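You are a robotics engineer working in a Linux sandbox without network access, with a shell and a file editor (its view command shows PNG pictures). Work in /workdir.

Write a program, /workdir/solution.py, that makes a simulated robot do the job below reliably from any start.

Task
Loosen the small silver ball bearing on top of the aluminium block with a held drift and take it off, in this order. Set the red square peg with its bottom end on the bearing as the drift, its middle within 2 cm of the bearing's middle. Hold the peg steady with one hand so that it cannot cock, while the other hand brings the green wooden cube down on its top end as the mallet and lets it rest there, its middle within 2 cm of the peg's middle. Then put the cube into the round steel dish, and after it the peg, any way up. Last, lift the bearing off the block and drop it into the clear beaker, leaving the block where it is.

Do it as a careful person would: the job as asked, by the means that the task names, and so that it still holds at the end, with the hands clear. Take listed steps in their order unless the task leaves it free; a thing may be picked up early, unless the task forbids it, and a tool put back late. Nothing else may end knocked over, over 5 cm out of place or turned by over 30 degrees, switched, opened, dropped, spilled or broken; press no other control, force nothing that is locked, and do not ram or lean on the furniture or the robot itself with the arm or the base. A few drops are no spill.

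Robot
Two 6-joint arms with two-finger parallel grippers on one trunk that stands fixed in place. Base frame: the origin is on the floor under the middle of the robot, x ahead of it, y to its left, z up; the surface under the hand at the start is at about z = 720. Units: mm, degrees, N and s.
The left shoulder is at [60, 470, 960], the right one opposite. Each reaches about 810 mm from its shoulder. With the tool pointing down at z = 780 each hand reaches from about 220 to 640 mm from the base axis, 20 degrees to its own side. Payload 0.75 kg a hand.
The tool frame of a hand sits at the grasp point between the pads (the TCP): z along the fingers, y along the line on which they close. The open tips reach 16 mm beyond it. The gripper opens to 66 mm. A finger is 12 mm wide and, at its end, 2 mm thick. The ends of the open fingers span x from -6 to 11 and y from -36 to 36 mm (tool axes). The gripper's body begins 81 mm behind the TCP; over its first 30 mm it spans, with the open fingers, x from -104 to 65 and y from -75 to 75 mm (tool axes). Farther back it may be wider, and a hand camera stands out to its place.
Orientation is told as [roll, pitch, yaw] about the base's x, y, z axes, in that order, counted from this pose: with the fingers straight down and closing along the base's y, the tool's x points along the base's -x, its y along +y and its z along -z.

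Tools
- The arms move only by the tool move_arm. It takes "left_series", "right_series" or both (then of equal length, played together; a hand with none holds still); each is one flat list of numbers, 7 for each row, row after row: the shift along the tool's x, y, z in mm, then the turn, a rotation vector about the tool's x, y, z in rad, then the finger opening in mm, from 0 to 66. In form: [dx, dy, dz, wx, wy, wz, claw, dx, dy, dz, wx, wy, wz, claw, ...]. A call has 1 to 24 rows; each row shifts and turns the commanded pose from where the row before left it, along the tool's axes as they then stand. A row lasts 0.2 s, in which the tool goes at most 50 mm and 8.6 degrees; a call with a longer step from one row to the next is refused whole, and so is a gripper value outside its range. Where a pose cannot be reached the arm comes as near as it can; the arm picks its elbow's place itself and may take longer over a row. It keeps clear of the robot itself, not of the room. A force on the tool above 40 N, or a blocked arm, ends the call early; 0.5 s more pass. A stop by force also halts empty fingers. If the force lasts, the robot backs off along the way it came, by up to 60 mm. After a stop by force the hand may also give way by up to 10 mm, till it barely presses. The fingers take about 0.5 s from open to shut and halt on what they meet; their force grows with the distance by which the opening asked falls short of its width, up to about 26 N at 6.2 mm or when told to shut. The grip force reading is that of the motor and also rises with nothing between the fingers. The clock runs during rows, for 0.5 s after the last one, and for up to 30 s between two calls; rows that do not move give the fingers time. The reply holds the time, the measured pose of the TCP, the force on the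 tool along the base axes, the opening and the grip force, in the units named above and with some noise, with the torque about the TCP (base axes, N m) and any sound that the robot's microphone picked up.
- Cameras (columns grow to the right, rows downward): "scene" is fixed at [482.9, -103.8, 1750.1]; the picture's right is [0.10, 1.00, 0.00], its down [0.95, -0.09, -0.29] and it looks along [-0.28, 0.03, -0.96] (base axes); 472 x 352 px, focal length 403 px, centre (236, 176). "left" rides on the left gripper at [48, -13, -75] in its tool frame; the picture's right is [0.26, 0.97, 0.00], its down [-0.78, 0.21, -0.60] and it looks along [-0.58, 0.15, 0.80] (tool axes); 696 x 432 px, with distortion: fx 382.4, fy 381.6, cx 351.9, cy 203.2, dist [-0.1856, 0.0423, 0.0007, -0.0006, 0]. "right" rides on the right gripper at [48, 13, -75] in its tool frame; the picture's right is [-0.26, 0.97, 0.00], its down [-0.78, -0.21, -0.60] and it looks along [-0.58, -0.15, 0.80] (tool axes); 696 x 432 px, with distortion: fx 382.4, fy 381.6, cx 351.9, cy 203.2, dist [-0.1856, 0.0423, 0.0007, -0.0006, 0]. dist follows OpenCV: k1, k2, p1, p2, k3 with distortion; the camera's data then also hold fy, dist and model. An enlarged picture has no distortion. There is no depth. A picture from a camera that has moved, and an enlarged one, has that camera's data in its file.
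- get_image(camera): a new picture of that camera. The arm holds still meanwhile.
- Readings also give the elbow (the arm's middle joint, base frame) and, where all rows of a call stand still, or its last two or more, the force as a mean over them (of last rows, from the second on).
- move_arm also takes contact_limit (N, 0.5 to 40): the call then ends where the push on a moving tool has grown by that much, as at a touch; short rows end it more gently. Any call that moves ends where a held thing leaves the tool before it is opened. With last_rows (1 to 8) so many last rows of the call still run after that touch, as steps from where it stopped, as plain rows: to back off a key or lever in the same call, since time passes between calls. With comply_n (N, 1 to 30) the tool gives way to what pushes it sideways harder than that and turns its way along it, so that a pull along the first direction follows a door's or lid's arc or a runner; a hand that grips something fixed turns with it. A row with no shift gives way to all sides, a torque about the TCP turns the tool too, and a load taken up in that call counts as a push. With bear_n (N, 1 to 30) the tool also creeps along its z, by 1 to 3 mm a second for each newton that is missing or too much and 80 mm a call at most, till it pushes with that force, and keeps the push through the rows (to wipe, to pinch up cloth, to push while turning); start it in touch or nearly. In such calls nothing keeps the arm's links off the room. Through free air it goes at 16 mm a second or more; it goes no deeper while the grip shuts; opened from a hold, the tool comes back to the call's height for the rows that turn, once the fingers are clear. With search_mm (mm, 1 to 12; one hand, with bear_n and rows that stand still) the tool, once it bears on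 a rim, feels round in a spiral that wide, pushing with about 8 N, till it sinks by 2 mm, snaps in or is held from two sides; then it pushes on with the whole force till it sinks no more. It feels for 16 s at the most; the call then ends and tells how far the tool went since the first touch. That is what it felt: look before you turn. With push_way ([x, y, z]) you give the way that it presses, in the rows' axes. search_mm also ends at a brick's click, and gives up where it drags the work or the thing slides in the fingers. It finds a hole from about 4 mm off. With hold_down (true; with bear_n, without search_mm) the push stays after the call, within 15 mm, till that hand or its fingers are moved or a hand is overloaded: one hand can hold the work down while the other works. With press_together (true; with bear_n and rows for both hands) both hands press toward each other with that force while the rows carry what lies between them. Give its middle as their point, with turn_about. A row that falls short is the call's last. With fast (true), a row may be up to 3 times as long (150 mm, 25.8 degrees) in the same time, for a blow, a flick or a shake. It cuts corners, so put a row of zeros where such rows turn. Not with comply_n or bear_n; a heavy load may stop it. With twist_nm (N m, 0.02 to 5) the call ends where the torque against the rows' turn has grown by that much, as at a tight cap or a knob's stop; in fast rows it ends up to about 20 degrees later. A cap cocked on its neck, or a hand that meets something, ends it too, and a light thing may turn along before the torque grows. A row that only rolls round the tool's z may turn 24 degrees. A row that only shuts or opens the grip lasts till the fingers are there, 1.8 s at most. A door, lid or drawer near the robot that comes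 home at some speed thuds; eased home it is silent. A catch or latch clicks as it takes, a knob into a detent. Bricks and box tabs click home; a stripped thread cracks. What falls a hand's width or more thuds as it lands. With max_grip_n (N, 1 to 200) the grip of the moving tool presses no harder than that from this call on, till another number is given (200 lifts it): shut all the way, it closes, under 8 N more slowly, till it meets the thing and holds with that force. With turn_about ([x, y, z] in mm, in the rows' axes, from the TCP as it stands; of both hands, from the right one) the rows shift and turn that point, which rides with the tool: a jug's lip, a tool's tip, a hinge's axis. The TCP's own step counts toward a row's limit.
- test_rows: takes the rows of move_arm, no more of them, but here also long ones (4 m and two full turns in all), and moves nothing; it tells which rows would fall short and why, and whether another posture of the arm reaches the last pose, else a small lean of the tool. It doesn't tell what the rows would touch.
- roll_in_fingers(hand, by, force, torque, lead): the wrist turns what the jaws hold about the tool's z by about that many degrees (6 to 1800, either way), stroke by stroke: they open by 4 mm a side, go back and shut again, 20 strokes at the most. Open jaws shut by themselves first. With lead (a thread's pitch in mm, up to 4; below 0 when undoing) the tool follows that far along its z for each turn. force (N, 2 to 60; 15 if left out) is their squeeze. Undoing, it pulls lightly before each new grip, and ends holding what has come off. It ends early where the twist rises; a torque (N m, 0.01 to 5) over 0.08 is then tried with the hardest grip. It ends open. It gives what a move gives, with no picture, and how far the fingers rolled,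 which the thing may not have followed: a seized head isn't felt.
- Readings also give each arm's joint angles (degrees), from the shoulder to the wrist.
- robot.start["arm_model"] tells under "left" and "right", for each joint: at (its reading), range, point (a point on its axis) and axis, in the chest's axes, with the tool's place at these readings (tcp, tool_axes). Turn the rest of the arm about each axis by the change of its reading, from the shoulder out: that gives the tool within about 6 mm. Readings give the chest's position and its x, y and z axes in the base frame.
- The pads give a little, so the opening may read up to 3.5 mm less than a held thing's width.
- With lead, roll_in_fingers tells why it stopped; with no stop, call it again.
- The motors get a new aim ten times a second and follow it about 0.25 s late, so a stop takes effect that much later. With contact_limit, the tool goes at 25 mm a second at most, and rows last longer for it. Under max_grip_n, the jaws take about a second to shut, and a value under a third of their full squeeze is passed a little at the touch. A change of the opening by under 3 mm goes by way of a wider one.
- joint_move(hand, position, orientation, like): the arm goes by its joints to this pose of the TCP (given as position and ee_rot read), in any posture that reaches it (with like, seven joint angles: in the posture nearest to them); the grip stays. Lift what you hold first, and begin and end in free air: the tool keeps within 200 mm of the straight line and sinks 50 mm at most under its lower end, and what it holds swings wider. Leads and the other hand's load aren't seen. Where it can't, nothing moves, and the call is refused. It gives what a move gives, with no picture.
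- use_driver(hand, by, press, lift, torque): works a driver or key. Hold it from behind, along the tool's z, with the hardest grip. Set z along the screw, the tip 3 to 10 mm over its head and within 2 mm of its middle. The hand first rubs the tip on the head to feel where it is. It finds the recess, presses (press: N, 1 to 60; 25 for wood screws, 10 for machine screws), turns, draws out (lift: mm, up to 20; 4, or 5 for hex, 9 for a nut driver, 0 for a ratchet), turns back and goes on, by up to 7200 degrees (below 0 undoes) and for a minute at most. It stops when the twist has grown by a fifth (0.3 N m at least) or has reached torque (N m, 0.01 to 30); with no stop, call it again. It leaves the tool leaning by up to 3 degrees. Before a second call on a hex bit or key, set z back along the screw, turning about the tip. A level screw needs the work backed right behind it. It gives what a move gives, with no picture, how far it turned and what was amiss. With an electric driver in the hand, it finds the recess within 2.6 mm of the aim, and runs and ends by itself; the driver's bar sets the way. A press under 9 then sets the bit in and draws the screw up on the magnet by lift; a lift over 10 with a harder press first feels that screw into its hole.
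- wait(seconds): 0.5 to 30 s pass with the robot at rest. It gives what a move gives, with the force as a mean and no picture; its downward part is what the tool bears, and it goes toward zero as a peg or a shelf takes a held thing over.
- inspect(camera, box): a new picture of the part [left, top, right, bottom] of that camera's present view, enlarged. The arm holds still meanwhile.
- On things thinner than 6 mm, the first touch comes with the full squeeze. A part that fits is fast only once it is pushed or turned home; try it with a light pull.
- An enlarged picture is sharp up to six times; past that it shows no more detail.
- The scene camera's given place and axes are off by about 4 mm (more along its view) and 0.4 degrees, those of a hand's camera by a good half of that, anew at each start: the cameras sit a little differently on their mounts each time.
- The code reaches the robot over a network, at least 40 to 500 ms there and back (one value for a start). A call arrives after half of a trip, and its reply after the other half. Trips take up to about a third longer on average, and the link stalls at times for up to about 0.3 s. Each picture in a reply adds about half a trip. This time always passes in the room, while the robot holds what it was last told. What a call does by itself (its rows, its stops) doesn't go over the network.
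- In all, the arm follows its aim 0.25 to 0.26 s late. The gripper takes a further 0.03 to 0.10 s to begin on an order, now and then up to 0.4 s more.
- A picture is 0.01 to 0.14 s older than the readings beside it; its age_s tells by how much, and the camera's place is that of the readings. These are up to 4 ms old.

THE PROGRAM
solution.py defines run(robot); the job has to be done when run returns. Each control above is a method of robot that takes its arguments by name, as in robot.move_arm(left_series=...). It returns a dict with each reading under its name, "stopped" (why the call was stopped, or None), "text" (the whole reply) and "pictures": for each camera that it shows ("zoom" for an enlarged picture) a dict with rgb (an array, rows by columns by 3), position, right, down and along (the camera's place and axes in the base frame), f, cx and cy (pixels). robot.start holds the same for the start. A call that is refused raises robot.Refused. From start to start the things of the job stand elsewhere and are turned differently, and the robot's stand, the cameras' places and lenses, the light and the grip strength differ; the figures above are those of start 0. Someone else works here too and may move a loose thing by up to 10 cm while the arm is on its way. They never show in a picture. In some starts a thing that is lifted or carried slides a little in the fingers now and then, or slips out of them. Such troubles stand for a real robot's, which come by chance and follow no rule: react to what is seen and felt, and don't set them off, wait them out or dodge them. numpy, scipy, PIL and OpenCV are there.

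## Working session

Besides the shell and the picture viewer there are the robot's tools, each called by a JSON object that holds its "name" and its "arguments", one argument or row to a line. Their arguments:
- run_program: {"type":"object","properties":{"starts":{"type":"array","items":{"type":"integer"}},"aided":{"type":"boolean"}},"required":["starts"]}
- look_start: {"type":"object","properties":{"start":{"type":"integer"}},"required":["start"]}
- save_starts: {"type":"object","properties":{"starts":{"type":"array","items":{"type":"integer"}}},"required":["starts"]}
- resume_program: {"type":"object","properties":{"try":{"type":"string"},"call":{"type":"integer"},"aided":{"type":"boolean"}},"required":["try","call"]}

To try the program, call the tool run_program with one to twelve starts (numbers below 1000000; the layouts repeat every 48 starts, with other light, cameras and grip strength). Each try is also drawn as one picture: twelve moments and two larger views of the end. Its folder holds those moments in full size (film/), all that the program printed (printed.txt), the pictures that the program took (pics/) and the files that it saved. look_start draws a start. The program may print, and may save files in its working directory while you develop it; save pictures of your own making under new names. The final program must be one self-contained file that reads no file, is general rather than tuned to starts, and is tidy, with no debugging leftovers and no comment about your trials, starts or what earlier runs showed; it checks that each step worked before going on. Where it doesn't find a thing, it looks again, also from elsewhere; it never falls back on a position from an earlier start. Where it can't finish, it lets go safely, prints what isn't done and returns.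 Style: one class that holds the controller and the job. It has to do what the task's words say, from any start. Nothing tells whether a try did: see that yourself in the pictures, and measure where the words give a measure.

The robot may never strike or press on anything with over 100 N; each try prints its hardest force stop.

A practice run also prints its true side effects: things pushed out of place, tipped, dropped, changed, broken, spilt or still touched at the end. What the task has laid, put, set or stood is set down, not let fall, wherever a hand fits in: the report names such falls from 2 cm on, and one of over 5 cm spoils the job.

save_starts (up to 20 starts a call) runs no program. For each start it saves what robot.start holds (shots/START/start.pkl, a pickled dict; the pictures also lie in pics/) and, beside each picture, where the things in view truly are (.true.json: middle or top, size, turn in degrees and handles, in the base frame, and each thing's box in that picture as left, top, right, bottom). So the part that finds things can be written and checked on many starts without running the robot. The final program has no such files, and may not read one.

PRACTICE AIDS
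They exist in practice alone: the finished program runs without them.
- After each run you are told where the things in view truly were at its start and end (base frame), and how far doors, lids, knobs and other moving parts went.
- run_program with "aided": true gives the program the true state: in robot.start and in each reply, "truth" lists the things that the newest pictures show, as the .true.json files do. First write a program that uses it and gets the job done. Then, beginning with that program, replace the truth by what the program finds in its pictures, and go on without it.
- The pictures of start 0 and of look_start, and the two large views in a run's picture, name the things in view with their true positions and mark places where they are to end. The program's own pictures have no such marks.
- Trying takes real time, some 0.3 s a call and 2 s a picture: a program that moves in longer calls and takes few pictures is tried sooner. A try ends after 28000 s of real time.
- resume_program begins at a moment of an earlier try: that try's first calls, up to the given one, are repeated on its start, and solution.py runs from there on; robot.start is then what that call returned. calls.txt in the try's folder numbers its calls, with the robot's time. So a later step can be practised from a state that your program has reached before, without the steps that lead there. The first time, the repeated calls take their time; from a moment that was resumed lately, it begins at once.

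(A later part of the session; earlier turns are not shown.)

{"name": "run_program", "arguments": {
  "starts": [24005,24006,24007,24008,24009,24010,24011,24012,24013,24014,24015,24016]
}}

```text
start 24005: the program ran to its end; ended at 368 s after 191 calls; force stops 0; side effects: none; picture: runs/029_start24005/film.png
truly, at the start (base frame, mm): square peg middle [310.0, 21.0, 757.0], turned -155.0 degrees; ball bearing middle [420.0, -50.0, 769.0], turned -90.0 degrees; wooden cube middle [401.0, -190.0, 740.0], turned 83.0 degrees; steel parts dish middle [271.0, -101.0, 741.0], turned 3.0 degrees; lab beaker middle [410.0, 180.0, 767.0], turned -134.0 degrees; aluminium block middle [420.0, -50.0, 743.0], turned -90.0 degrees
truly, at the end (base frame, mm): square peg middle [273.0, -73.0, 771.0], turned -90.0 degrees; ball bearing middle [407.0, 183.0, 727.0], turned -91.0 degrees; wooden cube middle [272.0, -123.0, 754.0], turned 89.0 degrees; steel parts dish middle [271.0, -101.0, 741.0], turned 3.0 degrees; lab beaker middle [410.0, 180.0, 767.0], turned -134.0 degrees; log book middle [458.0, 810.0, 1060.0], turned -88.0 degrees; video lead middle [616.0, 458.0, 755.0]; computer tower middle [460.0, 812.0, 888.0], turned -90.0 degrees
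The job is done.

start 24006: the program ran to its end; ended at 383 s after 195 calls; force stops 0; side effects: none; picture: runs/029_start24006/film.png
truly, at the start (base frame, mm): square peg middle [463.0, 65.0, 757.0], turned 77.0 degrees; ball bearing middle [420.0, 0.0, 769.0], turned -90.0 degrees; wooden cube middle [435.0, -226.0, 740.0], turned 140.0 degrees; steel parts dish middle [286.0, -146.0, 741.0], turned -146.0 degrees; lab beaker middle [342.0, 237.0, 767.0], turned -155.0 degrees; aluminium block middle [420.0, 0.0, 743.0], turned -90.0 degrees
truly, at the end (base frame, mm): square peg middle [264.0, -132.0, 771.0], turned 149.0 degrees; ball bearing middle [339.0, 236.0, 727.0], turned -90.0 degrees; wooden cube middle [309.0, -158.0, 754.0], turned -30.0 degrees; steel parts dish middle [286.0, -146.0, 741.0], turned -146.0 degrees; lab beaker middle [342.0, 237.0, 767.0], turned -155.0 degrees; video lead middle [616.0, 507.0, 755.0]; log book middle [458.0, 860.0, 1060.0], turned -88.0 degrees
The job is done.

start 24007: the program ran to its end; ended at 437 s after 224 calls; force stops 0; side effects: none; picture: runs/029_start24007/film.png
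truly, at the start (base frame, mm): square peg middle [495.0, 132.0, 757.0], turned 99.0 degrees; ball bearing middle [370.0, -50.0, 769.0], turned -90.0 degrees; wooden cube middle [452.0, -83.0, 740.0], turned 49.0 degrees; steel parts dish middle [331.0, -254.0, 741.0], turned -40.0 degrees; lab beaker middle [216.0, 125.0, 767.0], turned 75.0 degrees; aluminium block middle [370.0, -50.0, 743.0], turned -90.0 degrees; keyboard middle [650.0, 190.0, 733.0], turned -87.0 degrees
truly, at the end (base frame, mm): square peg middle [310.0, -264.0, 771.0], turned 120.0 degrees; ball bearing middle [217.0, 127.0, 727.0], turned -91.0 degrees; wooden cube middle [352.0, -240.0, 754.0], turned 30.0 degrees; steel parts dish middle [331.0, -254.0, 741.0], turned -40.0 degrees; lab beaker middle [216.0, 125.0, 767.0], turned 75.0 degrees; log book middle [408.0, 810.0, 1060.0], turned -88.0 degrees; video lead middle [566.0, 458.0, 755.0]; computer tower middle [410.0, 812.0, 888.0], turned -90.0 degrees
The job is done.

start 24008: the program ran to its end; ended at 401 s after 205 calls; force stops 0; side effects: none; picture: runs/029_start24008/film.png
truly, at the start (base frame, mm): square peg middle [417.0, 28.0, 757.0], turned -51.0 degrees; ball bearing middle [370.0, -50.0, 769.0], turned -90.0 degrees; wooden cube middle [499.0, -169.0, 740.0], turned -87.0 degrees; steel parts dish middle [286.0, -264.0, 741.0], turned 94.0 degrees; lab beaker middle [391.0, 145.0, 767.0], turned -63.0 degrees; aluminium block middle [370.0, -50.0, 743.0], turned -90.0 degrees; keyboard middle [650.0, 190.0, 733.0], turned -87.0 degrees; computer mouse middle [670.0, -140.0, 739.0], turned -98.0 degrees
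truly, at the end (base frame, mm): square peg middle [274.0, -241.0, 771.0], turned -151.0 degrees; ball bearing middle [391.0, 148.0, 727.0], turned -112.0 degrees; wooden cube middle [297.0, -283.0, 754.0], turned -60.0 degrees; steel parts dish middle [286.0, -264.0, 741.0], turned 94.0 degrees; lab beaker middle [391.0, 145.0, 767.0], turned -63.0 degrees; log book middle [408.0, 810.0, 1060.0], turned -88.0 degrees; video lead middle [566.0, 457.0, 755.0]; computer tower middle [410.0, 812.0, 888.0], turned -90.0 degrees
The job is done.

start 24009: the program ran to its end; ended at 389 s after 194 calls; force stops 0; side effects: none; picture: runs/029_start24009/film.png
truly, at the start (base frame, mm): square peg middle [493.0, 209.0, 757.0], turned 29.0 degrees; ball bearing middle [420.0, -50.0, 769.0], turned -90.0 degrees; wooden cube middle [479.0, -346.0, 740.0], turned -108.0 degrees; steel parts dish middle [260.0, -84.0, 741.0], turned 95.0 degrees; lab beaker middle [341.0, 96.0, 767.0], turned 86.0 degrees; aluminium block middle [420.0, -50.0, 743.0], turned -90.0 degrees
truly, at the end (base frame, mm): square peg middle [240.0, -94.0, 771.0], turned -60.0 degrees; ball bearing middle [340.0, 95.0, 727.0], turned -86.0 degrees; wooden cube middle [281.0, -71.0, 754.0], turned -150.0 degrees; steel parts dish middle [260.0, -84.0, 741.0], turned 95.0 degrees; lab beaker middle [341.0, 96.0, 767.0], turned 86.0 degrees; log book middle [458.0, 810.0, 1060.0], turned -88.0 degrees; video lead middle [616.0, 458.0, 755.0]; computer tower middle [460.0, 812.0, 888.0], turned -90.0 degrees
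The job is done.

start 24010: the program ran to its end; ended at 377 s after 199 calls; force stops 0; side effects: none; picture: runs/029_start24010/film.png
truly, at the start (base frame, mm): square peg middle [513.0, 36.0, 757.0], turned 16.0 degrees; ball bearing middle [470.0, -50.0, 769.0], turned -90.0 degrees; wooden cube middle [484.0, -297.0, 740.0], turned 59.0 degrees; steel parts dish middle [308.0, -103.0, 741.0], turned -113.0 degrees; lab beaker middle [276.0, 154.0, 767.0], turned -65.0 degrees; aluminium block middle [470.0, -50.0, 743.0], turned -90.0 degrees
truly, at the end (base frame, mm): square peg middle [284.0, -102.0, 771.0], turned 0.0 degrees; ball bearing middle [274.0, 159.0, 727.0], turned -91.0 degrees; wooden cube middle [333.0, -104.0, 754.0], turned -90.0 degrees; steel parts dish middle [308.0, -103.0, 741.0], turned -113.0 degrees; lab beaker middle [276.0, 154.0, 767.0], turned -65.0 degrees; log book middle [508.0, 810.0, 1060.0], turned -88.0 degrees; computer tower middle [510.0, 812.0, 888.0], turned -90.0 degrees; video lead middle [666.0, 457.0, 755.0]
The job is done.

start 24011: the program ran to its end; ended at 363 s after 235 calls; force stops 0; side effects: none; picture: runs/029_start24011/film.png
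truly, at the start (base frame, mm): square peg middle [545.0, 82.0, 757.0], turned 135.0 degrees; ball bearing middle [470.0, -50.0, 769.0], turned -90.0 degrees; wooden cube middle [549.0, -220.0, 740.0], turned -132.0 degrees; steel parts dish middle [364.0, -296.0, 741.0], turned 40.0 degrees; lab beaker middle [447.0, 184.0, 767.0], turned -6.0 degrees; aluminium block middle [470.0, -50.0, 743.0], turned -90.0 degrees
truly, at the end (base frame, mm): square peg middle [542.0, -107.0, 732.0], turned -158.0 degrees; ball bearing middle [470.0, -51.0, 769.0], turned -89.0 degrees; wooden cube middle [353.0, -274.0, 754.0], turned -60.0 degrees; steel parts dish middle [364.0, -296.0, 741.0], turned 40.0 degrees; lab beaker middle [447.0, 184.0, 767.0], turned -6.0 degrees; log book middle [508.0, 810.0, 1060.0], turned -88.0 degrees; computer tower middle [510.0, 812.0, 888.0], turned -90.0 degrees; video lead middle [666.0, 458.0, 755.0]
Setback: the peg has been moved.
Setback: no hand can get at the peg.
Setback: no hand can get at the peg.
Setback: no hand can get at the peg.
Setback: no hand can get at the peg.
Setback: no hand can get at the peg.
Setback: no hand can get at the peg.
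Setback: no hand can get at the peg.
Setback: no hand can get at the peg.
Setback: no hand can get at the peg.
Setback: no hand can get at the peg.
Setback: no hand can get at the peg.
Not done: putting the peg into the dish; putting the bearing into the beaker

start 24012: the program ran to its end; ended at 423 s after 193 calls; force stops 0; side effects: none; picture: runs/029_start24012/film.png
truly, at the start (base frame, mm): square peg middle [436.0, 161.0, 757.0], turned -42.0 degrees; ball bearing middle [420.0, -50.0, 769.0], turned -90.0 degrees; wooden cube middle [445.0, -196.0, 740.0], turned 46.0 degrees; steel parts dish middle [295.0, -171.0, 741.0], turned -82.0 degrees; lab beaker middle [306.0, 46.0, 767.0], turned 141.0 degrees; aluminium block middle [420.0, -50.0, 743.0], turned -90.0 degrees
truly, at the end (base frame, mm): square peg middle [274.0, -183.0, 771.0], turned 30.0 degrees; ball bearing middle [305.0, 49.0, 727.0], turned -85.0 degrees; wooden cube middle [317.0, -159.0, 754.0], turned 30.0 degrees; steel parts dish middle [295.0, -171.0, 741.0], turned -82.0 degrees; lab beaker middle [306.0, 46.0, 767.0], turned 141.0 degrees; log book middle [458.0, 810.0, 1060.0], turned -88.0 degrees; video lead middle [616.0, 457.0, 755.0]; computer tower middle [460.0, 812.0, 888.0], turned -90.0 degrees
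The job is done.

start 24013: the program ran to its end; ended at 436 s after 223 calls; force stops 0; side effects: none; picture: runs/029_start24013/film.png
truly, at the start (base frame, mm): square peg middle [454.0, 120.0, 757.0], turned 125.0 degrees; ball bearing middle [470.0, 0.0, 769.0], turned -90.0 degrees; wooden cube middle [493.0, -191.0, 740.0], turned -123.0 degrees; steel parts dish middle [304.0, -217.0, 741.0], turned 133.0 degrees; lab beaker middle [310.0, 132.0, 767.0], turned 165.0 degrees; aluminium block middle [470.0, 0.0, 743.0], turned -90.0 degrees
truly, at the end (base frame, mm): square peg middle [317.0, -239.0, 771.0], turned -60.0 degrees; ball bearing middle [293.0, 145.0, 727.0], turned -85.0 degrees; wooden cube middle [293.0, -195.0, 754.0], turned 120.0 degrees; steel parts dish middle [304.0, -217.0, 741.0], turned 133.0 degrees; lab beaker middle [310.0, 132.0, 767.0], turned 165.0 degrees; log book middle [508.0, 860.0, 1060.0], turned -88.0 degrees; video lead middle [666.0, 508.0, 755.0]
Setback: the cube has been moved.
The job is done.

start 24014: the program ran to its end; ended at 396 s after 198 calls; force stops 0; side effects: none; picture: runs/029_start24014/film.png
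truly, at the start (base frame, mm): square peg middle [339.0, 140.0, 757.0], turned 151.0 degrees; ball bearing middle [470.0, 0.0, 769.0], turned -90.0 degrees; wooden cube middle [496.0, -194.0, 740.0], turned 166.0 degrees; steel parts dish middle [301.0, -45.0, 741.0], turned -174.0 degrees; lab beaker middle [308.0, 249.0, 767.0], turned 29.0 degrees; aluminium block middle [470.0, 0.0, 743.0], turned -90.0 degrees
truly, at the end (base frame, mm): square peg middle [276.0, -46.0, 771.0], turned -180.0 degrees; ball bearing middle [309.0, 251.0, 727.0], turned -91.0 degrees; wooden cube middle [325.0, -44.0, 754.0], turned 90.0 degrees; steel parts dish middle [301.0, -45.0, 741.0], turned -174.0 degrees; lab beaker middle [308.0, 249.0, 767.0], turned 29.0 degrees; log book middle [508.0, 860.0, 1060.0], turned -88.0 degrees; video lead middle [666.0, 508.0, 755.0]
The job is done.

start 24015: the program ran to its end; ended at 454 s after 219 calls; force stops 0; side effects: none; picture: runs/029_start24015/film.png
truly, at the start (base frame, mm): square peg middle [342.0, -3.0, 757.0], turned 151.0 degrees; ball bearing middle [420.0, -50.0, 769.0], turned -90.0 degrees; wooden cube middle [424.0, -145.0, 740.0], turned -176.0 degrees; steel parts dish middle [295.0, -263.0, 741.0], turned 81.0 degrees; lab beaker middle [417.0, 150.0, 767.0], turned -158.0 degrees; aluminium block middle [420.0, -50.0, 743.0], turned -90.0 degrees
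truly, at the end (base frame, mm): square peg middle [320.0, -277.0, 771.0], turned -120.0 degrees; wooden cube middle [274.0, -251.0, 754.0], turned -120.0 degrees; steel parts dish middle [295.0, -263.0, 741.0], turned 81.0 degrees; lab beaker middle [417.0, 150.0, 767.0], turned -158.0 degrees; log book middle [458.0, 810.0, 1060.0], turned -88.0 degrees; video lead middle [616.0, 457.0, 755.0]; computer tower middle [460.0, 812.0, 888.0], turned -90.0 degrees
The job is done.

start 24016: the program ran to its end; ended at 475 s after 212 calls; force stops 0; side effects: none; picture: runs/029_start24016/film.png
truly, at the start (base frame, mm): square peg middle [461.0, 189.0, 757.0], turned -127.0 degrees; ball bearing middle [420.0, 0.0, 769.0], turned -90.0 degrees; wooden cube middle [342.0, -149.0, 740.0], turned 157.0 degrees; steel parts dish middle [271.0, -278.0, 741.0], turned 90.0 degrees; lab beaker middle [318.0, 202.0, 767.0], turned -101.0 degrees; aluminium block middle [420.0, 0.0, 743.0], turned -90.0 degrees
truly, at the end (base frame, mm): square peg middle [248.0, -266.0, 771.0], turned -30.0 degrees; ball bearing middle [318.0, 201.0, 727.0], turned -110.0 degrees; wooden cube middle [291.0, -290.0, 754.0], turned 150.0 degrees; steel parts dish middle [271.0, -278.0, 741.0], turned 90.0 degrees; lab beaker middle [318.0, 202.0, 767.0], turned -101.0 degrees; video lead middle [616.0, 508.0, 755.0]; log book middle [458.0, 860.0, 1060.0], turned -88.0 degrees
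The job is done.
```

```bash
cd /workdir && sed -n 420,830p solution.py
```

```text
def pixel_motion(view, T, points):
    """How the pixels of a thing's points move as its pose T is nudged: (n, 2, 6)."""
    pixels = project(view, apply(T, points))
    return np.stack([project(view, apply(nudge(T, 0.01 * e), points)) - pixels
                     for e in np.eye(6)], -1) / 0.01


def turned_spread(R, spread):
    """The covariance of a nudge whose spread is given along the axes R."""
    axes = np.kron(np.eye(2), R)
    return axes @ np.diag(np.square(spread)) @ axes.T


def fit_noise(name, T):
    """The covariance of what an outline fit gets wrong, for a thing at T from the camera."""
    side, depth, angle = {'fingers': (0.1, 0.002, 0.1), 'dish': (1.2, 0.02, 3), 'beaker': (1., 0.025, 3),
                          'bearing': (0.3, 0.03, 4)}.get(name, (0.3, 0.01, 1.))
    ray = T[:3, 3]
    noise = np.diag([side + 0.0007 * np.linalg.norm(ray)] * 3 + [angle] * 3) ** 2
    noise[:3, :3] += depth ** 2 * np.outer(ray, ray)
    return noise


class Job:
    """The controller of both arms, and the job that it does with them."""

    def __init__(self, robot):
        self.robot = robot
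        self.q, self.width = {}, {}
        self.read(robot.start)
        self.command = {hand: arm_chain(hand, q - joint_lag(hand, q)[0])[0] for hand, q in self.q.items()}
        self.opening = dict.fromkeys(HANDS, WIDE_OPEN)
        self.trim = {hand: np.zeros((2, 6)) for hand in HANDS}
        self.load = dict.fromkeys(HANDS)    # what each hand carries
        self.holder = None                  # the hand that is steadying the peg
        self.hold = None                    # where it took hold
        self.mallet = None                  # the hand that is to wield the cube
        self.struck = False
        self.last_pose = {}                 # where each thing was before it was lost
        self.mirages = {name: [] for name in SIZE}  # where each thing only seemed to be
        self.suspects = set()               # the things that are to be searched for anew
        self.empty_beaker = None            # a picture of it from before the drop
        self.random = np.random.default_rng(0)

        # The filter keeps six numbers for each key: joint offsets, or a nudge of base[key].
        spreads = {'scene': [5, 5, 6, 0.45, 0.45, 0.45]}
        self.base = {'scene': self.camera_pose(robot.start['pictures']['scene'])}
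        for hand in HANDS:
            spreads.update({(hand, part): spread for part, spread in ARM_ERRORS.items()})
            self.base[hand, 'base'] = self.base[hand, 'flex'] = np.eye(4)
            self.base[hand, 'mount'] = (inverse(self.tool_reading(robot.start, hand))
                                        @ self.camera_pose(robot.start['pictures'][hand]))
        spreads.update({name: [0] * 6 for name in SIZE})
        self.slot = {key: slice(6 * i, 6 * i + 6) for i, key in enumerate(spreads)}
        self.mean = np.zeros(6 * len(spreads))
        self.cov = np.diag(np.concatenate(list(spreads.values())) ** 2)

    # -------------------------------------------------------------- readings

    def read(self, reply):
        for hand in HANDS:
            self.q[hand] = np.delete(np.array(reply[hand + '_joint angles'], float), 2)
            self.width[hand] = float(reply[hand + '_gripper_width'])

    @staticmethod
    def tool_reading(reply, hand):
        R = Rotation.from_euler('xyz', reply[hand + '_ee_rot'], degrees=True).as_matrix()
        return pose(np.array(reply[hand + '_position']), R @ TOOL_DOWN)

    @staticmethod
    def camera_pose(picture):
        axes = np.column_stack([picture['right'], picture['down'], picture['along']])
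        return pose(np.array(picture['position']), Rotation.from_matrix(axes).as_matrix())

    # ---------------------------------------------------------------- belief

    def estimate(self, key):
        return nudge(self.base[key], self.mean[self.slot[key]])

    def tool(self, hand, q=None):
        """The true pose of the tool at the joint readings q, by default the present ones."""
        q = (self.q[hand] if q is None else q) + self.mean[self.slot[hand, 'joints']]
        return self.estimate((hand, 'base')) @ arm_chain(hand, q)[0] @ self.estimate((hand, 'flex'))

    def solve(self, hand, T):
        """The joint readings at which the tool truly stands at T."""
        T = inverse(self.estimate((hand, 'base'))) @ T @ inverse(self.estimate((hand, 'flex')))
        return arm_joints(hand, T) - self.mean[self.slot[hand, 'joints']]

    def eye(self, camera):
        if camera == 'scene':
            return self.estimate('scene')
        return self.tool(camera) @ self.estimate((camera, 'mount'))

    def carrier(self, name):
        return next((hand for hand in HANDS if self.load[hand] == name), None)

    def where(self, name):
        hand = self.carrier(name)
        return self.tool(hand) @ self.estimate(name) if hand else self.estimate(name)

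    def standing(self):
        """The things that have been found and are not being carried."""
        return [name for name in SIZE if name in self.base and not self.carrier(name)]

    def sensitivity(self, function):
        """How the pose that function returns depends on the filter's numbers."""
        moved = []
        for i in range(len(self.mean)):
            self.mean[i] += 0.01
            moved.append(function())
            self.mean[i] -= 0.01
        return difference(np.array(moved), function()).T / 0.01

    def restart(self, name, T, spread, link=None):
        """Take T as a thing's pose; link carries over how it hangs together with the rest."""
        slot = self.slot[name]
        carry = np.eye(len(self.mean))
        carry[slot] = 0 if link is None else link
        self.cov = carry @ self.cov @ carry.T
        self.base[name], self.mean[slot] = T, 0
        self.loosen(name, spread)

    def loosen(self, key, spread):
        self.cov[self.slot[key], self.slot[key]] += np.diag(np.square(spread))

    def forget_flex(self, hand, distance, angle):
        """The arm's bending is known only near the posture where it was seen."""
        slot = self.slot[hand, 'flex']
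        kept = np.exp(-distance / 300 - angle / 60)
        self.mean[slot] *= kept
        self.cov[slot] *= kept
        self.cov[:, slot] *= kept
        self.loosen((hand, 'flex'), np.sqrt(1 - kept ** 2) * np.array(ARM_ERRORS['flex']))

    def doubt(self, hand):
        """Trust less in what has been learnt about an arm."""
        for part in ('base', 'joints', 'flex'):
            self.loosen((hand, part), 0.6 * np.array(ARM_ERRORS[part]))

    def attach(self, hand, name):
        """The thing now rides with the tool, centred and squared by the fingers."""
        def relative():
            return inverse(self.tool(hand)) @ self.where(name)
        grip, link = relative(), self.sensitivity(relative)
        grip[1, 3] = 0
        if name in BOXES:
            across = grip[:3, np.abs(grip[1, :3]).argmax()]
            tilt = np.cross(across * np.sign(across[1]), [0, 1, 0])
            grip = nudge(grip, np.concatenate([np.zeros(3), np.degrees(tilt)]))
        self.restart(name, grip, [1, 0.5, 1, 1.5, 1.5, 1], link * [[1], [0], [1], [0], [1], [0]])
        self.load[hand] = name

    def detach(self, hand, target):
        """The thing now rests on or in the target, below where the hand had it."""
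        name = self.load[hand]
        T, link = self.where(name), self.sensitivity(lambda: self.where(name))
        self.load[hand] = None
        R = levelled(name, T[:3, :3])
        T = pose(np.append(T[:2, 3], self.surface(target) + half_height(name, R)), R)
        self.restart(name, T, [1.5, 1.5, 0.5, 0.3, 0.3, 2], link * [[1], [1], [0], [0], [0], [1]])

    def surface(self, support):
        """The height at which things rest on or in the support."""
        if support not in SIZE or support in FLOOR:
            return TABLE + FLOOR.get(support, 0)
        T = self.where(support)
        return T[2, 3] + half_height(support, T[:3, :3])

    def over(self, point, support):
        """Whether the point lies within the support's footprint."""
        T = self.where(support)
        if support in WALL:
            return np.linalg.norm(point[:2] - T[:2, 3]) < WALL[support][0]
        local = T[:3, :3].T @ np.append(point[:2] - T[:2, 3], 0)
        return bool(np.all(np.abs(local) < SIZE[support] / 2))

    def rests_on(self, name, support):
        """Whether the thing is believed to rest on or in the support."""
        if not {name, support} <= set(self.standing()):
            return False
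        T = self.where(name)
        gap = T[2, 3] - half_height(name, T[:3, :3]) - self.surface(support)
        return self.over(T[:3, 3], support) and -4 < gap < (12 if support in WALL else 4)

    def supports(self, name):
        """What a thing may be found on or in, the topmost first."""
        possible = {'cube': ('peg', 'bearing', 'block', 'dish'),
                    'peg': ('cube', 'bearing', 'block', 'dish', 'beaker'),
                    'bearing': ('block', 'dish', 'beaker')}.get(name, ())
        return [support for support in possible if support in self.standing()]

    # ---------------------------------------------------------------- seeing

    def photograph(self, camera, box=None):
        if box is None:
            picture = self.robot.get_image(camera=camera)['pictures'][camera]
        else:
            picture = self.robot.inspect(camera=camera, box=box)['pictures']['zoom']
        if camera in HANDS:
            self.q[camera] = arm_joints(camera, self.camera_pose(picture) @ inverse(self.base[camera, 'mount']))
        return self.view_of(camera, picture)

    @staticmethod
    def view_of(camera, picture):
        return SimpleNamespace(
            camera=camera, rgb=picture['rgb'], size=np.array(picture['rgb'].shape[1::-1]),
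            focal=np.array([picture['f'], picture.get('fy', picture['f'])]),
            centre=np.array([picture['cx'], picture['cy']]),
            dist=picture.get('dist', np.zeros(5)), cache={})

    def enlarge(self, camera, name, point):
        """An enlarged picture round a point, or None if the camera doesn't see there."""
        view = self.view_of(camera, self.robot.start['pictures'][camera])
        local = apply(inverse(self.eye(camera)), point[None])[0]
        if not in_picture(view, local):
            return None
        half_rows = max((SIZE[name].max() / 2 + 28) * view.focal[0] / local[2], view.size[1] / 12)
        half = np.minimum(half_rows * view.size / view.size[1], view.size / 2)
        middle = np.clip(project(view, local), half, view.size - half)
        return self.photograph(camera, np.concatenate([middle - half, middle + half]).astype(int).tolist())

    def blockers(self, name, camera, q=None):
        """The spheres and boxes that may hide a thing, with the camera's arm at q."""
        spheres, boxes = [], [(other, self.where(other)) for other in self.standing()]
        for hand in HANDS:
            joints = q if hand == camera and q is not None else self.q[hand]
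            T = self.tool(hand, joints)
            fingers = finger_spheres(self.width[hand])
            spheres.append(np.column_stack([apply(T, fingers[:, :3]), fingers[:, 3]]))
            if hand != camera:
                centres, radii = self.arm_spheres(hand, joints)
                spheres.append(np.column_stack([centres, radii]))
            if self.load[hand]:
                boxes.append((self.load[hand], T @ self.estimate(self.load[hand])))
        if name == 'fingers':
            spheres = [np.zeros((0, 4))]
        return np.concatenate(spheres), [box for box in boxes if box[0] not in (name, 'beaker')]

    @staticmethod
    def hidden(points, eye, blockers):
        """Which of the points the blockers hide from the eye."""
        spheres, boxes = blockers
        length = np.linalg.norm(points - eye, axis=1)
        rays, offsets = (points - eye) / length[:, None], spheres[:, :3] - eye
        along = rays @ offsets.T
        miss = np.sum(offsets ** 2, 1) - along ** 2
        hidden = np.any((miss < (spheres[:, 3] + 0.006 * along) ** 2)
                        & (along > 0) & (along < length[:, None]), 1)
        for name, T in boxes:
            start, ends = apply(inverse(T), eye[None]), apply(inverse(T), points)
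            if name == 'dish':
                share = (SIZE[name][2] / 2 - ends[:, 2:]) / (start[:, 2:] - ends[:, 2:])
                crossing = ends + share * (start - ends)
                inside = [np.linalg.norm(p[:, :2], axis=1) < 70 for p in (ends, crossing)]
                hidden |= (share[:, 0] > 0.02) & (inside[0] != inside[1])
                continue
            half = SIZE[name] / 2 + [0.7, 0.7, 0]
            a, b = (-half - start) / (ends - start + 1e-9), (half - start) / (ends - start + 1e-9)
            enter, leave = np.minimum(a, b).max(1), np.maximum(a, b).min(1)
            hidden |= (enter < leave) & (enter > 0) & (enter < 1 - 3 / length)
        return hidden

    def edges(self, view, name, T, eye, blockers):
        """The part of a thing's outline that should show, for its pose T from the camera."""
        points, directions, normals, kinds = outline(name, inverse(T)[:3, 3], self.width.get(view.camera))
        local = apply(T, points)
        shown = in_picture(view, local)
        if blockers:
            walls = [('dish', eye @ T)] if name == 'dish' else []
            shown &= ~self.hidden(apply(eye, local), eye[:3, 3], (blockers[0], blockers[1] + walls))
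        pixels = project(view, local)
        across = unit(project(view, apply(T, points + 0.2 * directions)) - pixels)[:, ::-1] * [1, -1]
        outward = project(view, apply(T, points + 0.2 * normals)) - pixels
        across *= np.where(np.sum(across * outward, 1, keepdims=True) < 0, -1, 1)
        return SimpleNamespace(
            points=points[shown], pixels=pixels[shown], normals=across[shown], kinds=kinds[shown],
            count=np.sum(shown & (kinds != FAINT)), share=shown[kinds != FAINT].mean(),
            scale=view.focal[0] / np.linalg.norm(T[:3, 3]))

    def refine(self, view, name, guess, x, spread, eye, blockers):
        """Fit the outline to the picture from the nudge x on; spread is the nudge's prior."""
        prior = np.linalg.inv(spread)
        for stage in (4, 3, 2, 1.5, 1, 1):
            edges = self.edges(view, name, nudge(guess, x), eye, blockers)
            if edges.count < 8:
                return None
            slack = max(0.8, edges.scale * (0.9 if name in WALL else 0.3))
            reach = np.ceil(max(2 * slack, min(stage * edges.scale, 3 * stage)) + 0.5)
            offsets, clarity = nearest_edges(view, edges, reach)
            J = np.einsum('ni,nij->nj', edges.normals, pixel_motion(view, nudge(guess, x), edges.points))
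            start, misfit = x, offsets
            for _ in range(4):
                weights = clarity / (1 + (misfit / max(slack, reach / 2.5)) ** 2) ** 2
                weights *= min(1, 40 / len(weights)) / (0.7 * slack) ** 2
                information = J.T @ (J * weights[:, None]) + prior
                x = np.linalg.solve(information, J.T @ (weights * (offsets + J @ start)))
                misfit = offsets - J @ (x - start)
        agreement = (clarity * np.exp(-0.5 * (misfit / slack) ** 2))[edges.kinds != FAINT]
        return SimpleNamespace(pose=nudge(guess, x), nudge=x, cov=np.linalg.inv(information), edges=edges,
                               quality=agreement.sum() / (edges.count + 3), surprise=x @ prior @ x)

    def match(self, view, name, guesses, spread):
        """The best fit of a thing near any of the guessed poses from the camera, or None."""
        eye, blockers = self.eye(view.camera), self.blockers(name, view.camera)
        starts = []
        for guess in guesses:
            edges = self.edges(view, name, guess, eye, blockers)
            if edges.count < 8:
                continue
            J = pixel_motion(view, guess, edges.points).mean(0)
            scatter = J @ spread @ J.T + np.eye(2)
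            reach = int(min(3.5 * np.sqrt(scatter.diagonal().max()), 130))
            for score, shift in sweep(view, edges, reach, 4):
                pull = np.linalg.solve(scatter, shift)
                starts.append((score - 0.008 * shift @ pull, guess, spread @ J.T @ pull))
        starts.sort(key=lambda start: -start[0])
        fits = [self.refine(view, name, guess, x, spread, eye, blockers)
                for score, guess, x in starts[:4] if score > starts[0][0] - 0.15]
        return max((fit for fit in fits if fit), key=lambda fit: fit.quality - 0.005 * fit.surprise, default=None)

    def recognise(self, view, name, play=np.zeros(6), strict=False):
        """Fit a thing where it is believed to be, give or take play, and learn from the fit.

        Returns True if it is there, False if not, and None if too little of it would show.
        """
        def relative():
            thing = self.tool(view.camera) if name == 'fingers' else self.where(name)
            return inverse(self.eye(view.camera)) @ thing
        guess = relative()
        if guess[2, 3] < 30:
            return None
        edges = self.edges(view, name, guess, self.eye(view.camera), self.blockers(name, view.camera))
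        if edges.share < (0.6 if strict else 0.3) or edges.count < 14 or (name == 'bearing' and edges.scale < 0.9):
            return None
        cov = self.cov.copy()
        if name in SIZE:
            cov[self.slot[name], self.slot[name]] += np.diag(np.square(play))
        J = self.sensitivity(relative)
        spread = J @ cov @ J.T + fit_noise(name, guess)
        fit = self.match(view, name, [guess], spread)
        if not fit or fit.quality < (GOOD_FIT if strict else FAIR_FIT[name]) or fit.surprise > (14 if strict else 25):
            return False
        gain = cov @ J.T @ np.linalg.inv(spread)
        self.mean += gain @ fit.nudge
        cov -= gain @ (spread - fit.cov) @ gain.T
        self.cov = (cov + cov.T) / 2
        return True

    def track_load(self, view, hand):
        """Recognise a hand's load, which may have slid or swung in the fingers."""
        name, mount = self.load[hand], self.estimate((hand, 'mount'))
        grip, down = self.estimate(name), unit(self.tool(hand)[2, :3] * [-1, 0, -1])
        swings = range(-60, 61, 20) if name == 'peg' else (-20, 0, 20)
        guesses = [inverse(mount) @ nudge(grip, np.array([*slide * down, 0, swing, 0]))
                   for slide in (-12, 0, 12, 24, 36) for swing in swings]
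        spread = turned_spread(mount[:3, :3].T, [6, 1, 6, 2, 10, 2]) + fit_noise(name, guesses[0])
        fit = self.match(view, name, guesses, spread)
        if fit and fit.quality > FAIR_FIT[name]:
            distance, angle = apart(mount @ fit.pose, grip)
            if distance > 3 or angle > 5:
                self.restart(name, mount @ fit.pose, [3, 1, 3, 2, 4, 2])
        return self.recognise(view, name, [1, 0.1, 1, 0.5, 1.5, 0.3])

    def look(self, hand, aim=None):
        """Look with a hand's camera; tells whether its load and the aim are there."""
        view = self.photograph(hand)
        held, seen = self.load[hand], {}
        if not held and hand != self.holder:
            self.recognise(view, 'fingers', strict=True)
        if held in BOXES:
            seen[held] = self.track_load(view, hand)
        if aim in SIZE:
            seen[aim] = self.recognise(view, aim, STILL)
        for name in self.standing():
            if name != aim:
                self.recognise(view, name, STILL, strict=True)
        if seen.get(aim) is False:
            self.doubt(hand)
            seen[aim] = self.recognise(view, aim, [6, 6, 0.5, 1, 1, 8])
        return seen

    def sightings(self, view, name):
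        """The few places on the table or on a support that look most like the thing."""
        eye = self.eye(view.camera)
        tiles = [(np.array([x, y]), 'table') for x in range(210, 691, 60) for y in range(-450, 451, 60)]
        tiles += [(self.where(support)[:2, 3], support) for support in self.supports(name)]
        found = []
        for (xy, support), R in itertools.product(tiles, resting_orientations(name, 22.5)):
            T = inverse(eye) @ pose(np.append(xy, self.surface(support) + half_height(name, R)), R)
            if not in_picture(view, T[:3, 3]) or (eye[:3, :3] @ unit(T[:3, 3]))[2] > -0.55:
                continue
            edges = self.edges(view, name, T, eye, None)
            if edges.count < 14:
                continue
            (score, shift), = sweep(view, edges, int((50 if support == 'dish' else 38) * edges.scale), 1)
            J = pixel_motion(view, T, np.zeros((1, 3)))[0, :, :3] @ eye[:2, :3].T
            found.append((score * edges.share ** 0.5, (eye @ T)[:3, 3] + np.append(np.linalg.solve(J, shift), 0)))
        places, taken = [], [other for other in WALL if other in self.base and other not in self.supports(name)]
        for _, point in sorted(found, key=lambda entry: -entry[0]):
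            if (len(places) < 5 and all(np.linalg.norm(point - place) > 45 for place in places)
                    and all(self.distance(other, point) > 12 and not self.over(point, other) for other in taken)
                    and plausible(view, name, inverse(eye) @ pose(point))):
                places.append(point)
        return places

    def resting_poses(self, name, eye, point):
        """The poses in which the thing could rest on the line of sight through a point."""
        poses = []
        for R in resting_orientations(name, 10):
```

```bash
cd /workdir && sed -n 830,1240p solution.py
```

```text
        for R in resting_orientations(name, 10):
            for support in self.supports(name) + ['table']:
                if support == 'cube' and not lies(name, R):
                    continue
                height = self.surface(support) + half_height(name, R)
                centre = eye + (point - eye) * (height - eye[2]) / (point[2] - eye[2])
                if support == 'table' or self.over(centre, support):
                    poses.append(pose(centre, R))
                    break
        return np.array(poses)

    def examine(self, camera, name, point):
        """The best fit of a thing in an enlarged picture round a point, or None."""
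        view = self.enlarge(camera, name, point)
        if view is None:
            return None
        eye = self.eye(camera)
        poses = self.resting_poses(name, eye[:3, 3], point)
        lying, fits = np.array([lies(name, T) for T in poses]), []
        for askew, stance in itertools.product((False, True), np.unique(lying)):
            if askew and any(fit.quality > SURE_FIT for fit in fits):
                break
            guesses = inverse(eye) @ poses[lying == stance]
            play = [12, 12, 8, 12, 12, 12] if askew else [12, 12, 1, 1, 1, 8]
            fit = self.match(view, name, guesses, turned_spread(eye[:3, :3].T, play) + fit_noise(name, guesses[0]))
            if fit and fit.edges.share > 0.4 and plausible(view, name, fit.pose):
                mirage = any(apart(eye @ fit.pose, T)[0] < 30 for T in self.mirages[name])
                fit.view, fit.askew, fit.quality = view, askew, fit.quality - 0.12 * mirage - 0.06 * askew
                fits.append(fit)
        return max((fit for fit in fits if fit.quality > GOOD_FIT), key=lambda fit: fit.quality, default=None)

    def adopt(self, name, fit):
        """Take up the pose that a search has found."""
        eye = self.eye(fit.view.camera)
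        T = eye @ fit.pose
        if fit.askew and name in ('cube', 'peg'):
            self.restart(name, T, [30, 30, 8, 10, 10, 10])
        else:
            poses = self.resting_poses(name, eye[:3, 3], T[:3, 3])
            R = levelled(name, T[:3, :3])
            centre = poses[np.abs(half_height(name, poses[:, :3, :3]) - half_height(name, R)).argmin(), :3, 3]
            self.restart(name, pose(centre, R), [30, 30, 0.5, 0.3, 0.3, 10])
        self.recognise(fit.view, name)

    def find(self, camera, name):
        """Search a camera's picture for a thing; the belief stays as it was if it isn't found."""
        before = dict(self.base)
        if name in self.base:
            self.last_pose[name] = self.where(name)
            del self.base[name]
        former = self.last_pose.get(name)

        def places():
            if former is not None:
                yield former[:3, 3]
            if name == 'bearing':
                for support in self.supports(name):
                    yield np.append(self.where(support)[:2, 3], self.surface(support) + 3.5)
            yield from self.sightings(self.photograph(camera), name)

        fits = []
        for fit in filter(None, (self.examine(camera, name, place) for place in places())):
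            fits.append(fit)
            if fit.quality > SURE_FIT:
                break
        if not fits:
            self.base = before
            return False
        self.adopt(name, max(fits, key=lambda fit: fit.quality))
        T = self.where(name)
        if lies(name, T) and former is not None:
            # A lying peg's top end points as it did before, or away from where it stood.
            top_way = former[:3, 2] if lies(name, former) else T[:3, 3] - former[:3, 3]
            if T[:3, 2] @ top_way < 0:
                self.base[name] = self.base[name] @ pose(np.zeros(3), turn(0, 180))
        return True

    def suspect(self, name):
        """Have the next survey search for a thing anew, and rather elsewhere."""
        self.mirages[name].append(self.where(name))
        self.suspects.add(name)

    def beaker_floor(self):
        return self.enlarge('scene', 'beaker', self.where('beaker')[:3, 3] - 40 * UP)

    def beaker_filled(self):
        """Whether the beaker's floor looks otherwise than it did while it was empty."""
        floor = np.concatenate([ring_outline(radius, -40, 4 * radius, PLAIN)[0] for radius in range(3, 31, 3)])
        floor = apply(inverse(self.eye('scene')) @ self.where('beaker'), floor)
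        empty, now = (colours(view, floor, 3) for view in (self.empty_beaker, self.beaker_floor()))
        return bool(np.mean(np.abs(now - empty).max(1) > 0.08) > 0.04)

    def still_there(self, name, view=None):
        """Check a thing in the scene camera, without learning; None if it is hidden."""
        if name == 'bearing' and self.empty_beaker and self.rests_on(name, 'beaker'):
            return self.beaker_filled()     # the bearing may have landed any way up
        before = self.mean.copy(), self.cov.copy()
        view = view or self.enlarge('scene', name, self.where(name)[:3, 3])
        answer = view and self.recognise(view, name, [1.5, 1.5, 0.5, 3, 3, 2])
        self.mean, self.cov = before
        return answer

    def glance(self):
        """Stop the step if the scene camera shows that a thing has been moved."""
        view = self.photograph('scene')
        for name in self.standing():
            if self.still_there(name, view) is False and self.still_there(name) is False:
                before = dict(self.base), self.mean.copy(), self.cov.copy()
                former = self.where(name)
                if self.find('scene', name) and apart(self.where(name), former)[0] > 12:
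                    raise RuntimeError(f'the {name} has been moved')
                self.base, self.mean, self.cov = before

    def search(self, name):
        """Find a thing with the scene camera, or else with the hands from several places."""
        if self.find('scene', name):
            return
        self.release_peg()
        self.base.pop(name, None)
        for y, hand in itertools.product((470, 300, 130), HANDS):
            self.travel(hand, lookout(hand, y))
            self.look(hand)
            found = self.find(hand, name)
            self.park(hand)
            if found or self.find('scene', name):
                return
        raise RuntimeError(f'the {name} is nowhere to be seen')

    def survey(self):
        """Make sure of where everything is, and let both hands' cameras take their bearings."""
        for name in ('dish', 'beaker', 'cube', 'peg', 'block', 'bearing'):
            if name not in self.base or name in self.suspects or self.still_there(name) is False:
                self.search(name)
                self.suspects.discard(name)
        for hand in HANDS:
            self.look(hand)

    # -------------------------------------------------------------- planning

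    @contextmanager
    def supposing(self, hand, T, width=WIDE_OPEN):
        """Plan for a while as if the hand stood empty at T."""
        before = self.q[hand], self.width[hand], self.load[hand]
        self.q[hand], self.width[hand], self.load[hand] = self.solve(hand, T), width, None
        try:
            yield
        finally:
            self.q[hand], self.width[hand], self.load[hand] = before

    def arm_spheres(self, hand, q):
        """Centres and radii of spheres that fill an arm, up to the roots of its fingers."""
        _, elbow, wrist = arm_chain(hand, q)
        body, steps = body_spheres(hand), np.arange(6)[:, None] / 6
        links = [a[..., None, :] + steps * (b - a)[..., None, :]
                 for a, b in ((elbow, wrist), (elbow, shoulder(hand)))]
        return (np.concatenate([apply(self.tool(hand, q), body[:, :3])] + links, -2),
                np.concatenate([body[:, 3], np.full(12, 42.)]))

    def tip_spheres(self, hand, q, opening, load):
        """The same for the fingers and for their load, given as its name and grip."""
        spheres = finger_spheres(opening)
        if load and load[1] is not None:
            spheres = np.concatenate([spheres, load_spheres(*load)])
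        return apply(self.tool(hand, q), spheres[:, :3]), spheres[:, 3]

    def burden(self, hand):
        """The present opening and load of a hand."""
        name = self.load[hand]
        return self.width[hand], name and (name, self.estimate(name))

    def distance(self, name, points):
        local = (points - self.where(name)[:3, 3]) @ self.where(name)[:3, :3]
        half = SIZE[name] / 2
        if name in BOXES:
            return box_distance(local, -half, half)
        inner, outer = WALL.get(name, (-11, 11))
        section = np.stack([np.hypot(local[..., 0], local[..., 1]), local[..., 2]], -1)
        return box_distance(section, np.array([inner, -half[2]]), np.array([outer, half[2]]))

    def clearance(self, hand, q, opening, load=None, touch=()):
        """The free room round an arm in each posture; fingers and load may meet what touch names."""
        other = OTHER[hand]
        their_centres, their_radii = map(np.concatenate, zip(
            self.arm_spheres(other, self.q[other]), self.tip_spheres(other, self.q[other], *self.burden(other))))
        least = np.full(len(q), np.inf)
        for (centres, radii), spared in ((self.arm_spheres(hand, q), ()),
                                         (self.tip_spheres(hand, q, opening, load), touch)):
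            gaps = [box_distance(centres, *box) for box in (PLINTH, MONITOR, TOWER)]
            gaps += [self.distance(name, centres) for name in self.standing()
                     if name not in spared and not (load and name == load[0])]
            if 'table' not in spared:
                gaps += [centres[..., 2] - TABLE, box_distance(centres, *DESK_CLUTTER)]
            gap = np.min(gaps, axis=0)
            near = box_distance(centres, their_centres.min(0), their_centres.max(0)) < 120
            gap[near] = np.minimum(gap[near], (cdist(centres[near], their_centres) - their_radii).min(1))
            least = np.minimum(least, (gap - radii).min(-1))
        return least

    def rate(self, hand, T, hover, opening, load=None, touch=()):
        """The cost of each tool pose in T together with the pose from which it is reached."""
        q, q_hover = self.solve(hand, T), self.solve(hand, hover)
        cost = strain(q) + 0.5 * strain(q_hover)
        for joints, weight in ((q, 6), (q_hover, 3)):
            usable = np.isfinite(cost)
            room = self.clearance(hand, joints[usable], opening, load, touch)
            cost[usable] += weight * shortfall(room, 2, 22)
        return cost

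    def detour(self, hand, T):
        """A small cost for poses far from the hand's present one."""
        distance, angle = apart(T, self.tool(hand))
        return np.minimum(distance / 20 + angle / 10, 1) * 0.8 + distance / 2000 + angle / 600

    def touchable(self, name):
        """What the fingers may meet as they take hold of a thing."""
        on_block = name == 'bearing' and self.rests_on(name, 'block')
        return (name, 'table', 'block') if on_block else (name, 'table')

    def rate_grasps(self, hand, name, T, steady=False):
        """Tool poses that grasp a thing standing at T, with their costs."""
        if name == 'bearing':
            closing = turn(2, np.arange(0, 360, 15))[..., 0]
        else:
            closing = [s * axis for axis in T[:3, :3 if name == 'cube' else 2].T
                       for s in (-1, 1) if abs(axis[2]) < 0.75]
        tilts = np.arange(-65, 66, 5)
        tilts = tilts[np.abs(tilts) >= 50] if steady else tilts[np.abs(tilts) <= 55]
        downward = [unit(y * y[2] - UP) for y in closing]
        R = np.concatenate([np.column_stack([np.cross(y, z), y, z]) @ turn(1, -tilts)
                            for y, z in zip(closing, downward)])
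        tilts = np.tile(tilts, len(closing))
        if name == 'bearing':
            # The fingertips go down to what it rests on.
            rise = apply(pose(np.zeros(3), R), PINCH - [[x, 0, TIP_Z] for x in TIP_X])[..., 2].max(1) - 3.5
            offsets, cost = np.outer(rise, UP), ((tilts - 5) / 25) ** 2 + (rise - rise.min()) / 10
        elif steady:
            offsets, cost = -8 * UP, ((np.abs(tilts) - 62) / 15) ** 2
        else:
            # How far from the middle the pads bear; a deep or central grasp is the safer one.
            steps = (-6, 3) if name == 'cube' else (0, -15, 15, -29, 29) if lies(name, T) else (3, 18)
            step, R = np.repeat(steps, len(R)), np.tile(R, (len(steps), 1, 1))
            offsets = np.outer(step, T[:3, 2] if lies(name, T) else UP)
            cost = np.tile(((tilts - 5) / 45) ** 2, len(steps)) + np.abs(step - steps[0]) / 10
        tools = pose(T[:3, 3] + offsets - R @ PINCH, R)
        load, touch = (name, None) if steady else None, self.touchable(name)
        return tools, cost + self.rate(hand, tools, backed_off(tools), OPENING[name][0], load, touch)

    def rate_holds(self, T, count):
        """The best few tool poses that steady a peg at T, with costs that count the mallet's room."""
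        holder = OTHER[self.mallet]
        with self.supposing(self.mallet, lookout(self.mallet)):
            tools, costs = self.rate_grasps(holder, 'peg', T, steady=True)
        costs += shortfall(unit(tools[:, :2, 2]) @ [0, SIDE[holder]], -0.2, 0.8)
        best = np.argsort(costs)[:count]
        cubes = pose(T[:3, 3] + 57.5 * UP, turn(2, np.arange(0, 360, 20)))
        for i in best[np.isfinite(costs[best])]:
            blow_costs = []
            with self.supposing(holder, tools[i], SIZE['peg'][0]):
                for tilt in (15, 40):
                    R = turn(1, -tilt) @ TOOL_DOWN
                    hold = pose(-R @ PINCH, R)
                    blow_costs.append(self.rate(self.mallet, cubes @ hold, shifted(cubes @ hold, 30 * UP),
                                                OPENING['cube'][0], ('cube', inverse(hold)), ('peg',)) + tilt / 60)
            costs[i] += np.min(blow_costs)
        return tools[best], costs[best]

    def table_spots(self, name):
        """Free places on the table, with costs; the cube belongs on the mallet's side."""
        spots = np.array(list(itertools.product(range(320, 541, 44), range(-270, 271, 45))))
        others = np.array([self.where(other)[:2, 3] for other in self.standing() if other != name])
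        radii = [SIZE[other][0] / 2 + 25 * (other == 'block') for other in self.standing() if other != name]
        side = -160 * SIDE[self.mallet] if name == 'cube' else 0
        costs = (np.abs(spots - [430, side]) @ [1 / 300, 1 / 150] + self.random.uniform(0, 0.2, len(spots))
                 + 8 * shortfall(cdist(spots, others) - radii, 30, 110).sum(1))
        return [(spots[i], costs[i]) for i in np.argsort(costs)[:30]]

    def goals(self, name, target):
        """The poses in which a thing may be set down on or in the target, with their costs."""
        if target == 'table':
            spots = self.table_spots(name)
        elif target == 'dish':
            # The cube goes to one side, so that the peg finds room on the other.
            rings = {24: 0} if name == 'cube' else {26: 0, 38: 0.3}
            spots = [(self.where(target)[:2, 3] + radius * way, cost) for radius, cost in rings.items()
                     for way in turn(2, np.arange(0, 360, 30))[:, :2, 0]]
        else:
            spots = [(self.where(target)[:2, 3], 0)]
        yaws = np.arange(0, 360, 10 if len(spots) == 1 else 15)
        stances = [(np.eye(3), 0 * yaws)]
        if (name, target) == ('peg', 'bearing'):
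            centre = np.append(spots[0][0], self.surface(target) + SIZE[name][2] / 2)
            holds = np.tile([self.rate_holds(pose(centre, R), 2)[1].min() for R in turn(2, yaws[yaws < 90])], 4)
            stances = [(np.eye(3), holds)]
        elif name == 'peg':
            # Lying on the table with its top end toward the robot, it is easy to stand up.
            lying = 4 + 3 * np.cos(np.radians(yaws)) if target == 'table' else 0.5 + 0 * yaws
            stances += [(turn(1, 90) @ turn(2, roll), lying) for roll in range(0, 360, 90)]
            stances += [(turn(0, 180), 0 * yaws)] * self.struck
        if target == 'table' and self.carrier(name):
            stances.append((self.where(name)[:3, :3], 15 + 0 * yaws))   # at worst, just as it is held
        poses = [pose(np.append(xy, self.surface(target) + half_height(name, R)), turn(2, yaws) @ R)
                 for (R, _), (xy, _) in itertools.product(stances, spots)]
        costs = [a + b for (_, a), (_, b) in itertools.product(stances, spots)]
        return np.concatenate(poses), np.concatenate(costs)

    def rate_goals(self, hand, name, grip, target, goals):
        """The tool poses for letting go of a thing held with that grip, with their costs."""
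        if target == 'beaker':
            choices = np.array(list(itertools.product(range(0, 360, 20), (-10, 0, 10, 25, 40), (12, 6, 0, -8))))
            azimuth, tilt, depth = choices.T
            R = turn(2, azimuth) @ turn(1, -tilt) @ TOOL_DOWN
            tools = pose(self.where(target)[:3, 3] + np.outer(47.5 - depth, UP) - R @ grip[:3, 3], R)
            cost, touch = (12 - depth) / 5 + np.abs(tilt) / 20, ()
        else:
            tools, cost = goals[0] @ inverse(grip), goals[1]
            touch = {'bearing': ('bearing', 'block'), 'dish': ('table',)}.get(target, (target,))
            low = apply(tools, finger_spheres(OPENING[name][0])[:, :3])[..., 2].min(1)
            cost = np.where(low > self.surface(target), cost, np.inf)
        cost = cost + strain(self.solve(hand, tools))
        cheap = np.argsort(cost)[:300]
        tools, cost = tools[cheap], cost[cheap]
        return tools, cost + self.rate(hand, tools, shifted(tools, 30 * UP), OPENING[name][0], (name, grip), touch)

    def choose_grasp(self, name, target, hands):
        """The hand and tool pose that best serve to take a thing and to bring it to the target."""
        T, goals = self.where(name), self.goals(name, target)
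        best, least = None, np.inf
        for hand in hands:
            tools, costs = self.rate_grasps(hand, name, T)
            costs += self.detour(hand, tools)
            for i in np.argsort(costs):
                if costs[i] < least:
                    cost = costs[i] + self.rate_goals(hand, name, inverse(tools[i]) @ T, target, goals)[1].min()
                    if cost < least:
                        best, least = (hand, tools[i]), cost
        return best

    def choose_goal(self, hand, target):
        """The best tool pose for letting go of the hand's load at the target, or None."""
        name = self.load[hand]
        tools, costs = self.rate_goals(hand, name, self.estimate(name), target, self.goals(name, target))
        costs += self.detour(hand, tools)
        return tools[costs.argmin()] if np.isfinite(costs.min()) else None

    def roomy_opening(self, hand, name, T):
        """The opening of the fingers round a thing, as wide as is useful and as there is room for."""
        openings = np.linspace(*OPENING[name], 5)
        q = self.solve(hand, T[None])
        rooms = [self.clearance(hand, q, opening, (name, None), self.touchable(name))[0] for opening in openings]
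        return openings[np.argmax(np.minimum(rooms, (openings - SIZE[name][0]) / 2) + openings / 100)]

    def viewpoints(self, hand, name, near):
        """Tool poses not far from near, from which the hand's camera sees a thing; best first."""
        thing = self.where(name)
        top = thing[:3, 3] + UP * max(half_height(name, thing[:3, :3]) - 20, 0)
        spots = itertools.product((-80, -45, -15), (-70, 0, 70), (75, 115, 160, 210))
        turns = [turn(2, yaw) @ near[:3, :3] @ turn(1, pitch)
                 for yaw in (-30, 0, 30) for pitch in (-15, 0, 15, 35)]
        tools = np.array([pose(top - R @ spot, R) for spot, R in itertools.product(spots, turns)])
        q = self.solve(hand, tools)
        distance, angle = apart(tools, near)
        costs = strain(q) + distance / 120 + angle / 50
        usable = np.isfinite(costs)
        costs[usable] += 3 * shortfall(self.clearance(hand, q[usable], *self.burden(hand)), 15, 40)
        view, rated = self.view_of(hand, self.robot.start['pictures'][hand]), []
        for i in np.argsort(costs)[:80]:
            if np.isfinite(costs[i]):
                eye = tools[i] @ self.estimate((hand, 'mount'))
                T = inverse(eye) @ thing
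                share = self.edges(view, name, T, eye, self.blockers(name, hand, q[i])).share
                rim = np.abs(project(view, T[:3, 3]) * 2 / view.size - 1).max()
                slant = 1 + unit(thing[:3, 3] - eye[:3, 3])[2]
                if share > 0.35:
                    rated.append((costs[i] + 4 * (1 - share) + 4 * max(rim - 0.55, 0) + 3 * slant ** 2, i))
        return [tools[i] for _, i in sorted(rated)]

    def route(self, hand, goal):
        """A dense path of joint angles to the goal that keeps clear of everything."""
        start, burden = self.q[hand], self.burden(hand)
        ample = 45 if self.load[hand] else 30       # a load may slide down on the way

        def raised(q, height):
            T = self.tool(hand, q)
            inward = unit((shoulder(hand) - T[:3, 3]) * [1, 1, 0])
            return [self.solve(hand, shifted(T, height * UP + 0.3 * max(height - 30, 0) * inward))] if height else []

        def rated(corners):
            corners = np.array([start, *corners, goal])
            if not np.all(np.isfinite(strain(corners[1:-1]))):
                return np.inf, None
            path = np.concatenate([np.linspace(a, b, int(np.abs(b - a).max() / 1.5) + 2)[1:]
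                                   for a, b in zip(corners, corners[1:])])
            tools = self.tool(hand, np.vstack([start, path]))
            distance, angle = apart(tools[1:], tools[:-1])
            gone = np.cumsum(distance + angle)
            room = self.clearance(hand, path, *burden)
            wanted = np.minimum(np.minimum(ends[0] + gone / 5, ends[1] + (gone[-1] - gone) / 5), ample)
            if np.any(room < np.minimum(wanted - 4, 6)):
                return np.inf, None
            return gone[-1] / 100 + max(np.max(wanted - room) - 2, 0) / 3, path

        ends = self.clearance(hand, np.array([start, goal]), *burden)
        heights = (0, 30, 65, 110, 170)
        options = [rated(raised(start, a) + raised(goal, b)) for a in heights for b in heights]
        if min(cost for cost, _ in options) > 12:
            for _ in range(100):
                middle = (start + goal) / 2 + self.random.normal(size=6) * [12, 12, 15, 25, 20, 25]
                a, b = self.random.choice(heights[:3], 2)
                options.append(rated(raised(start, a) + [middle] + raised(goal, b)))
        path = min(options, key=lambda option: option[0])[1]
        if path is None:
```

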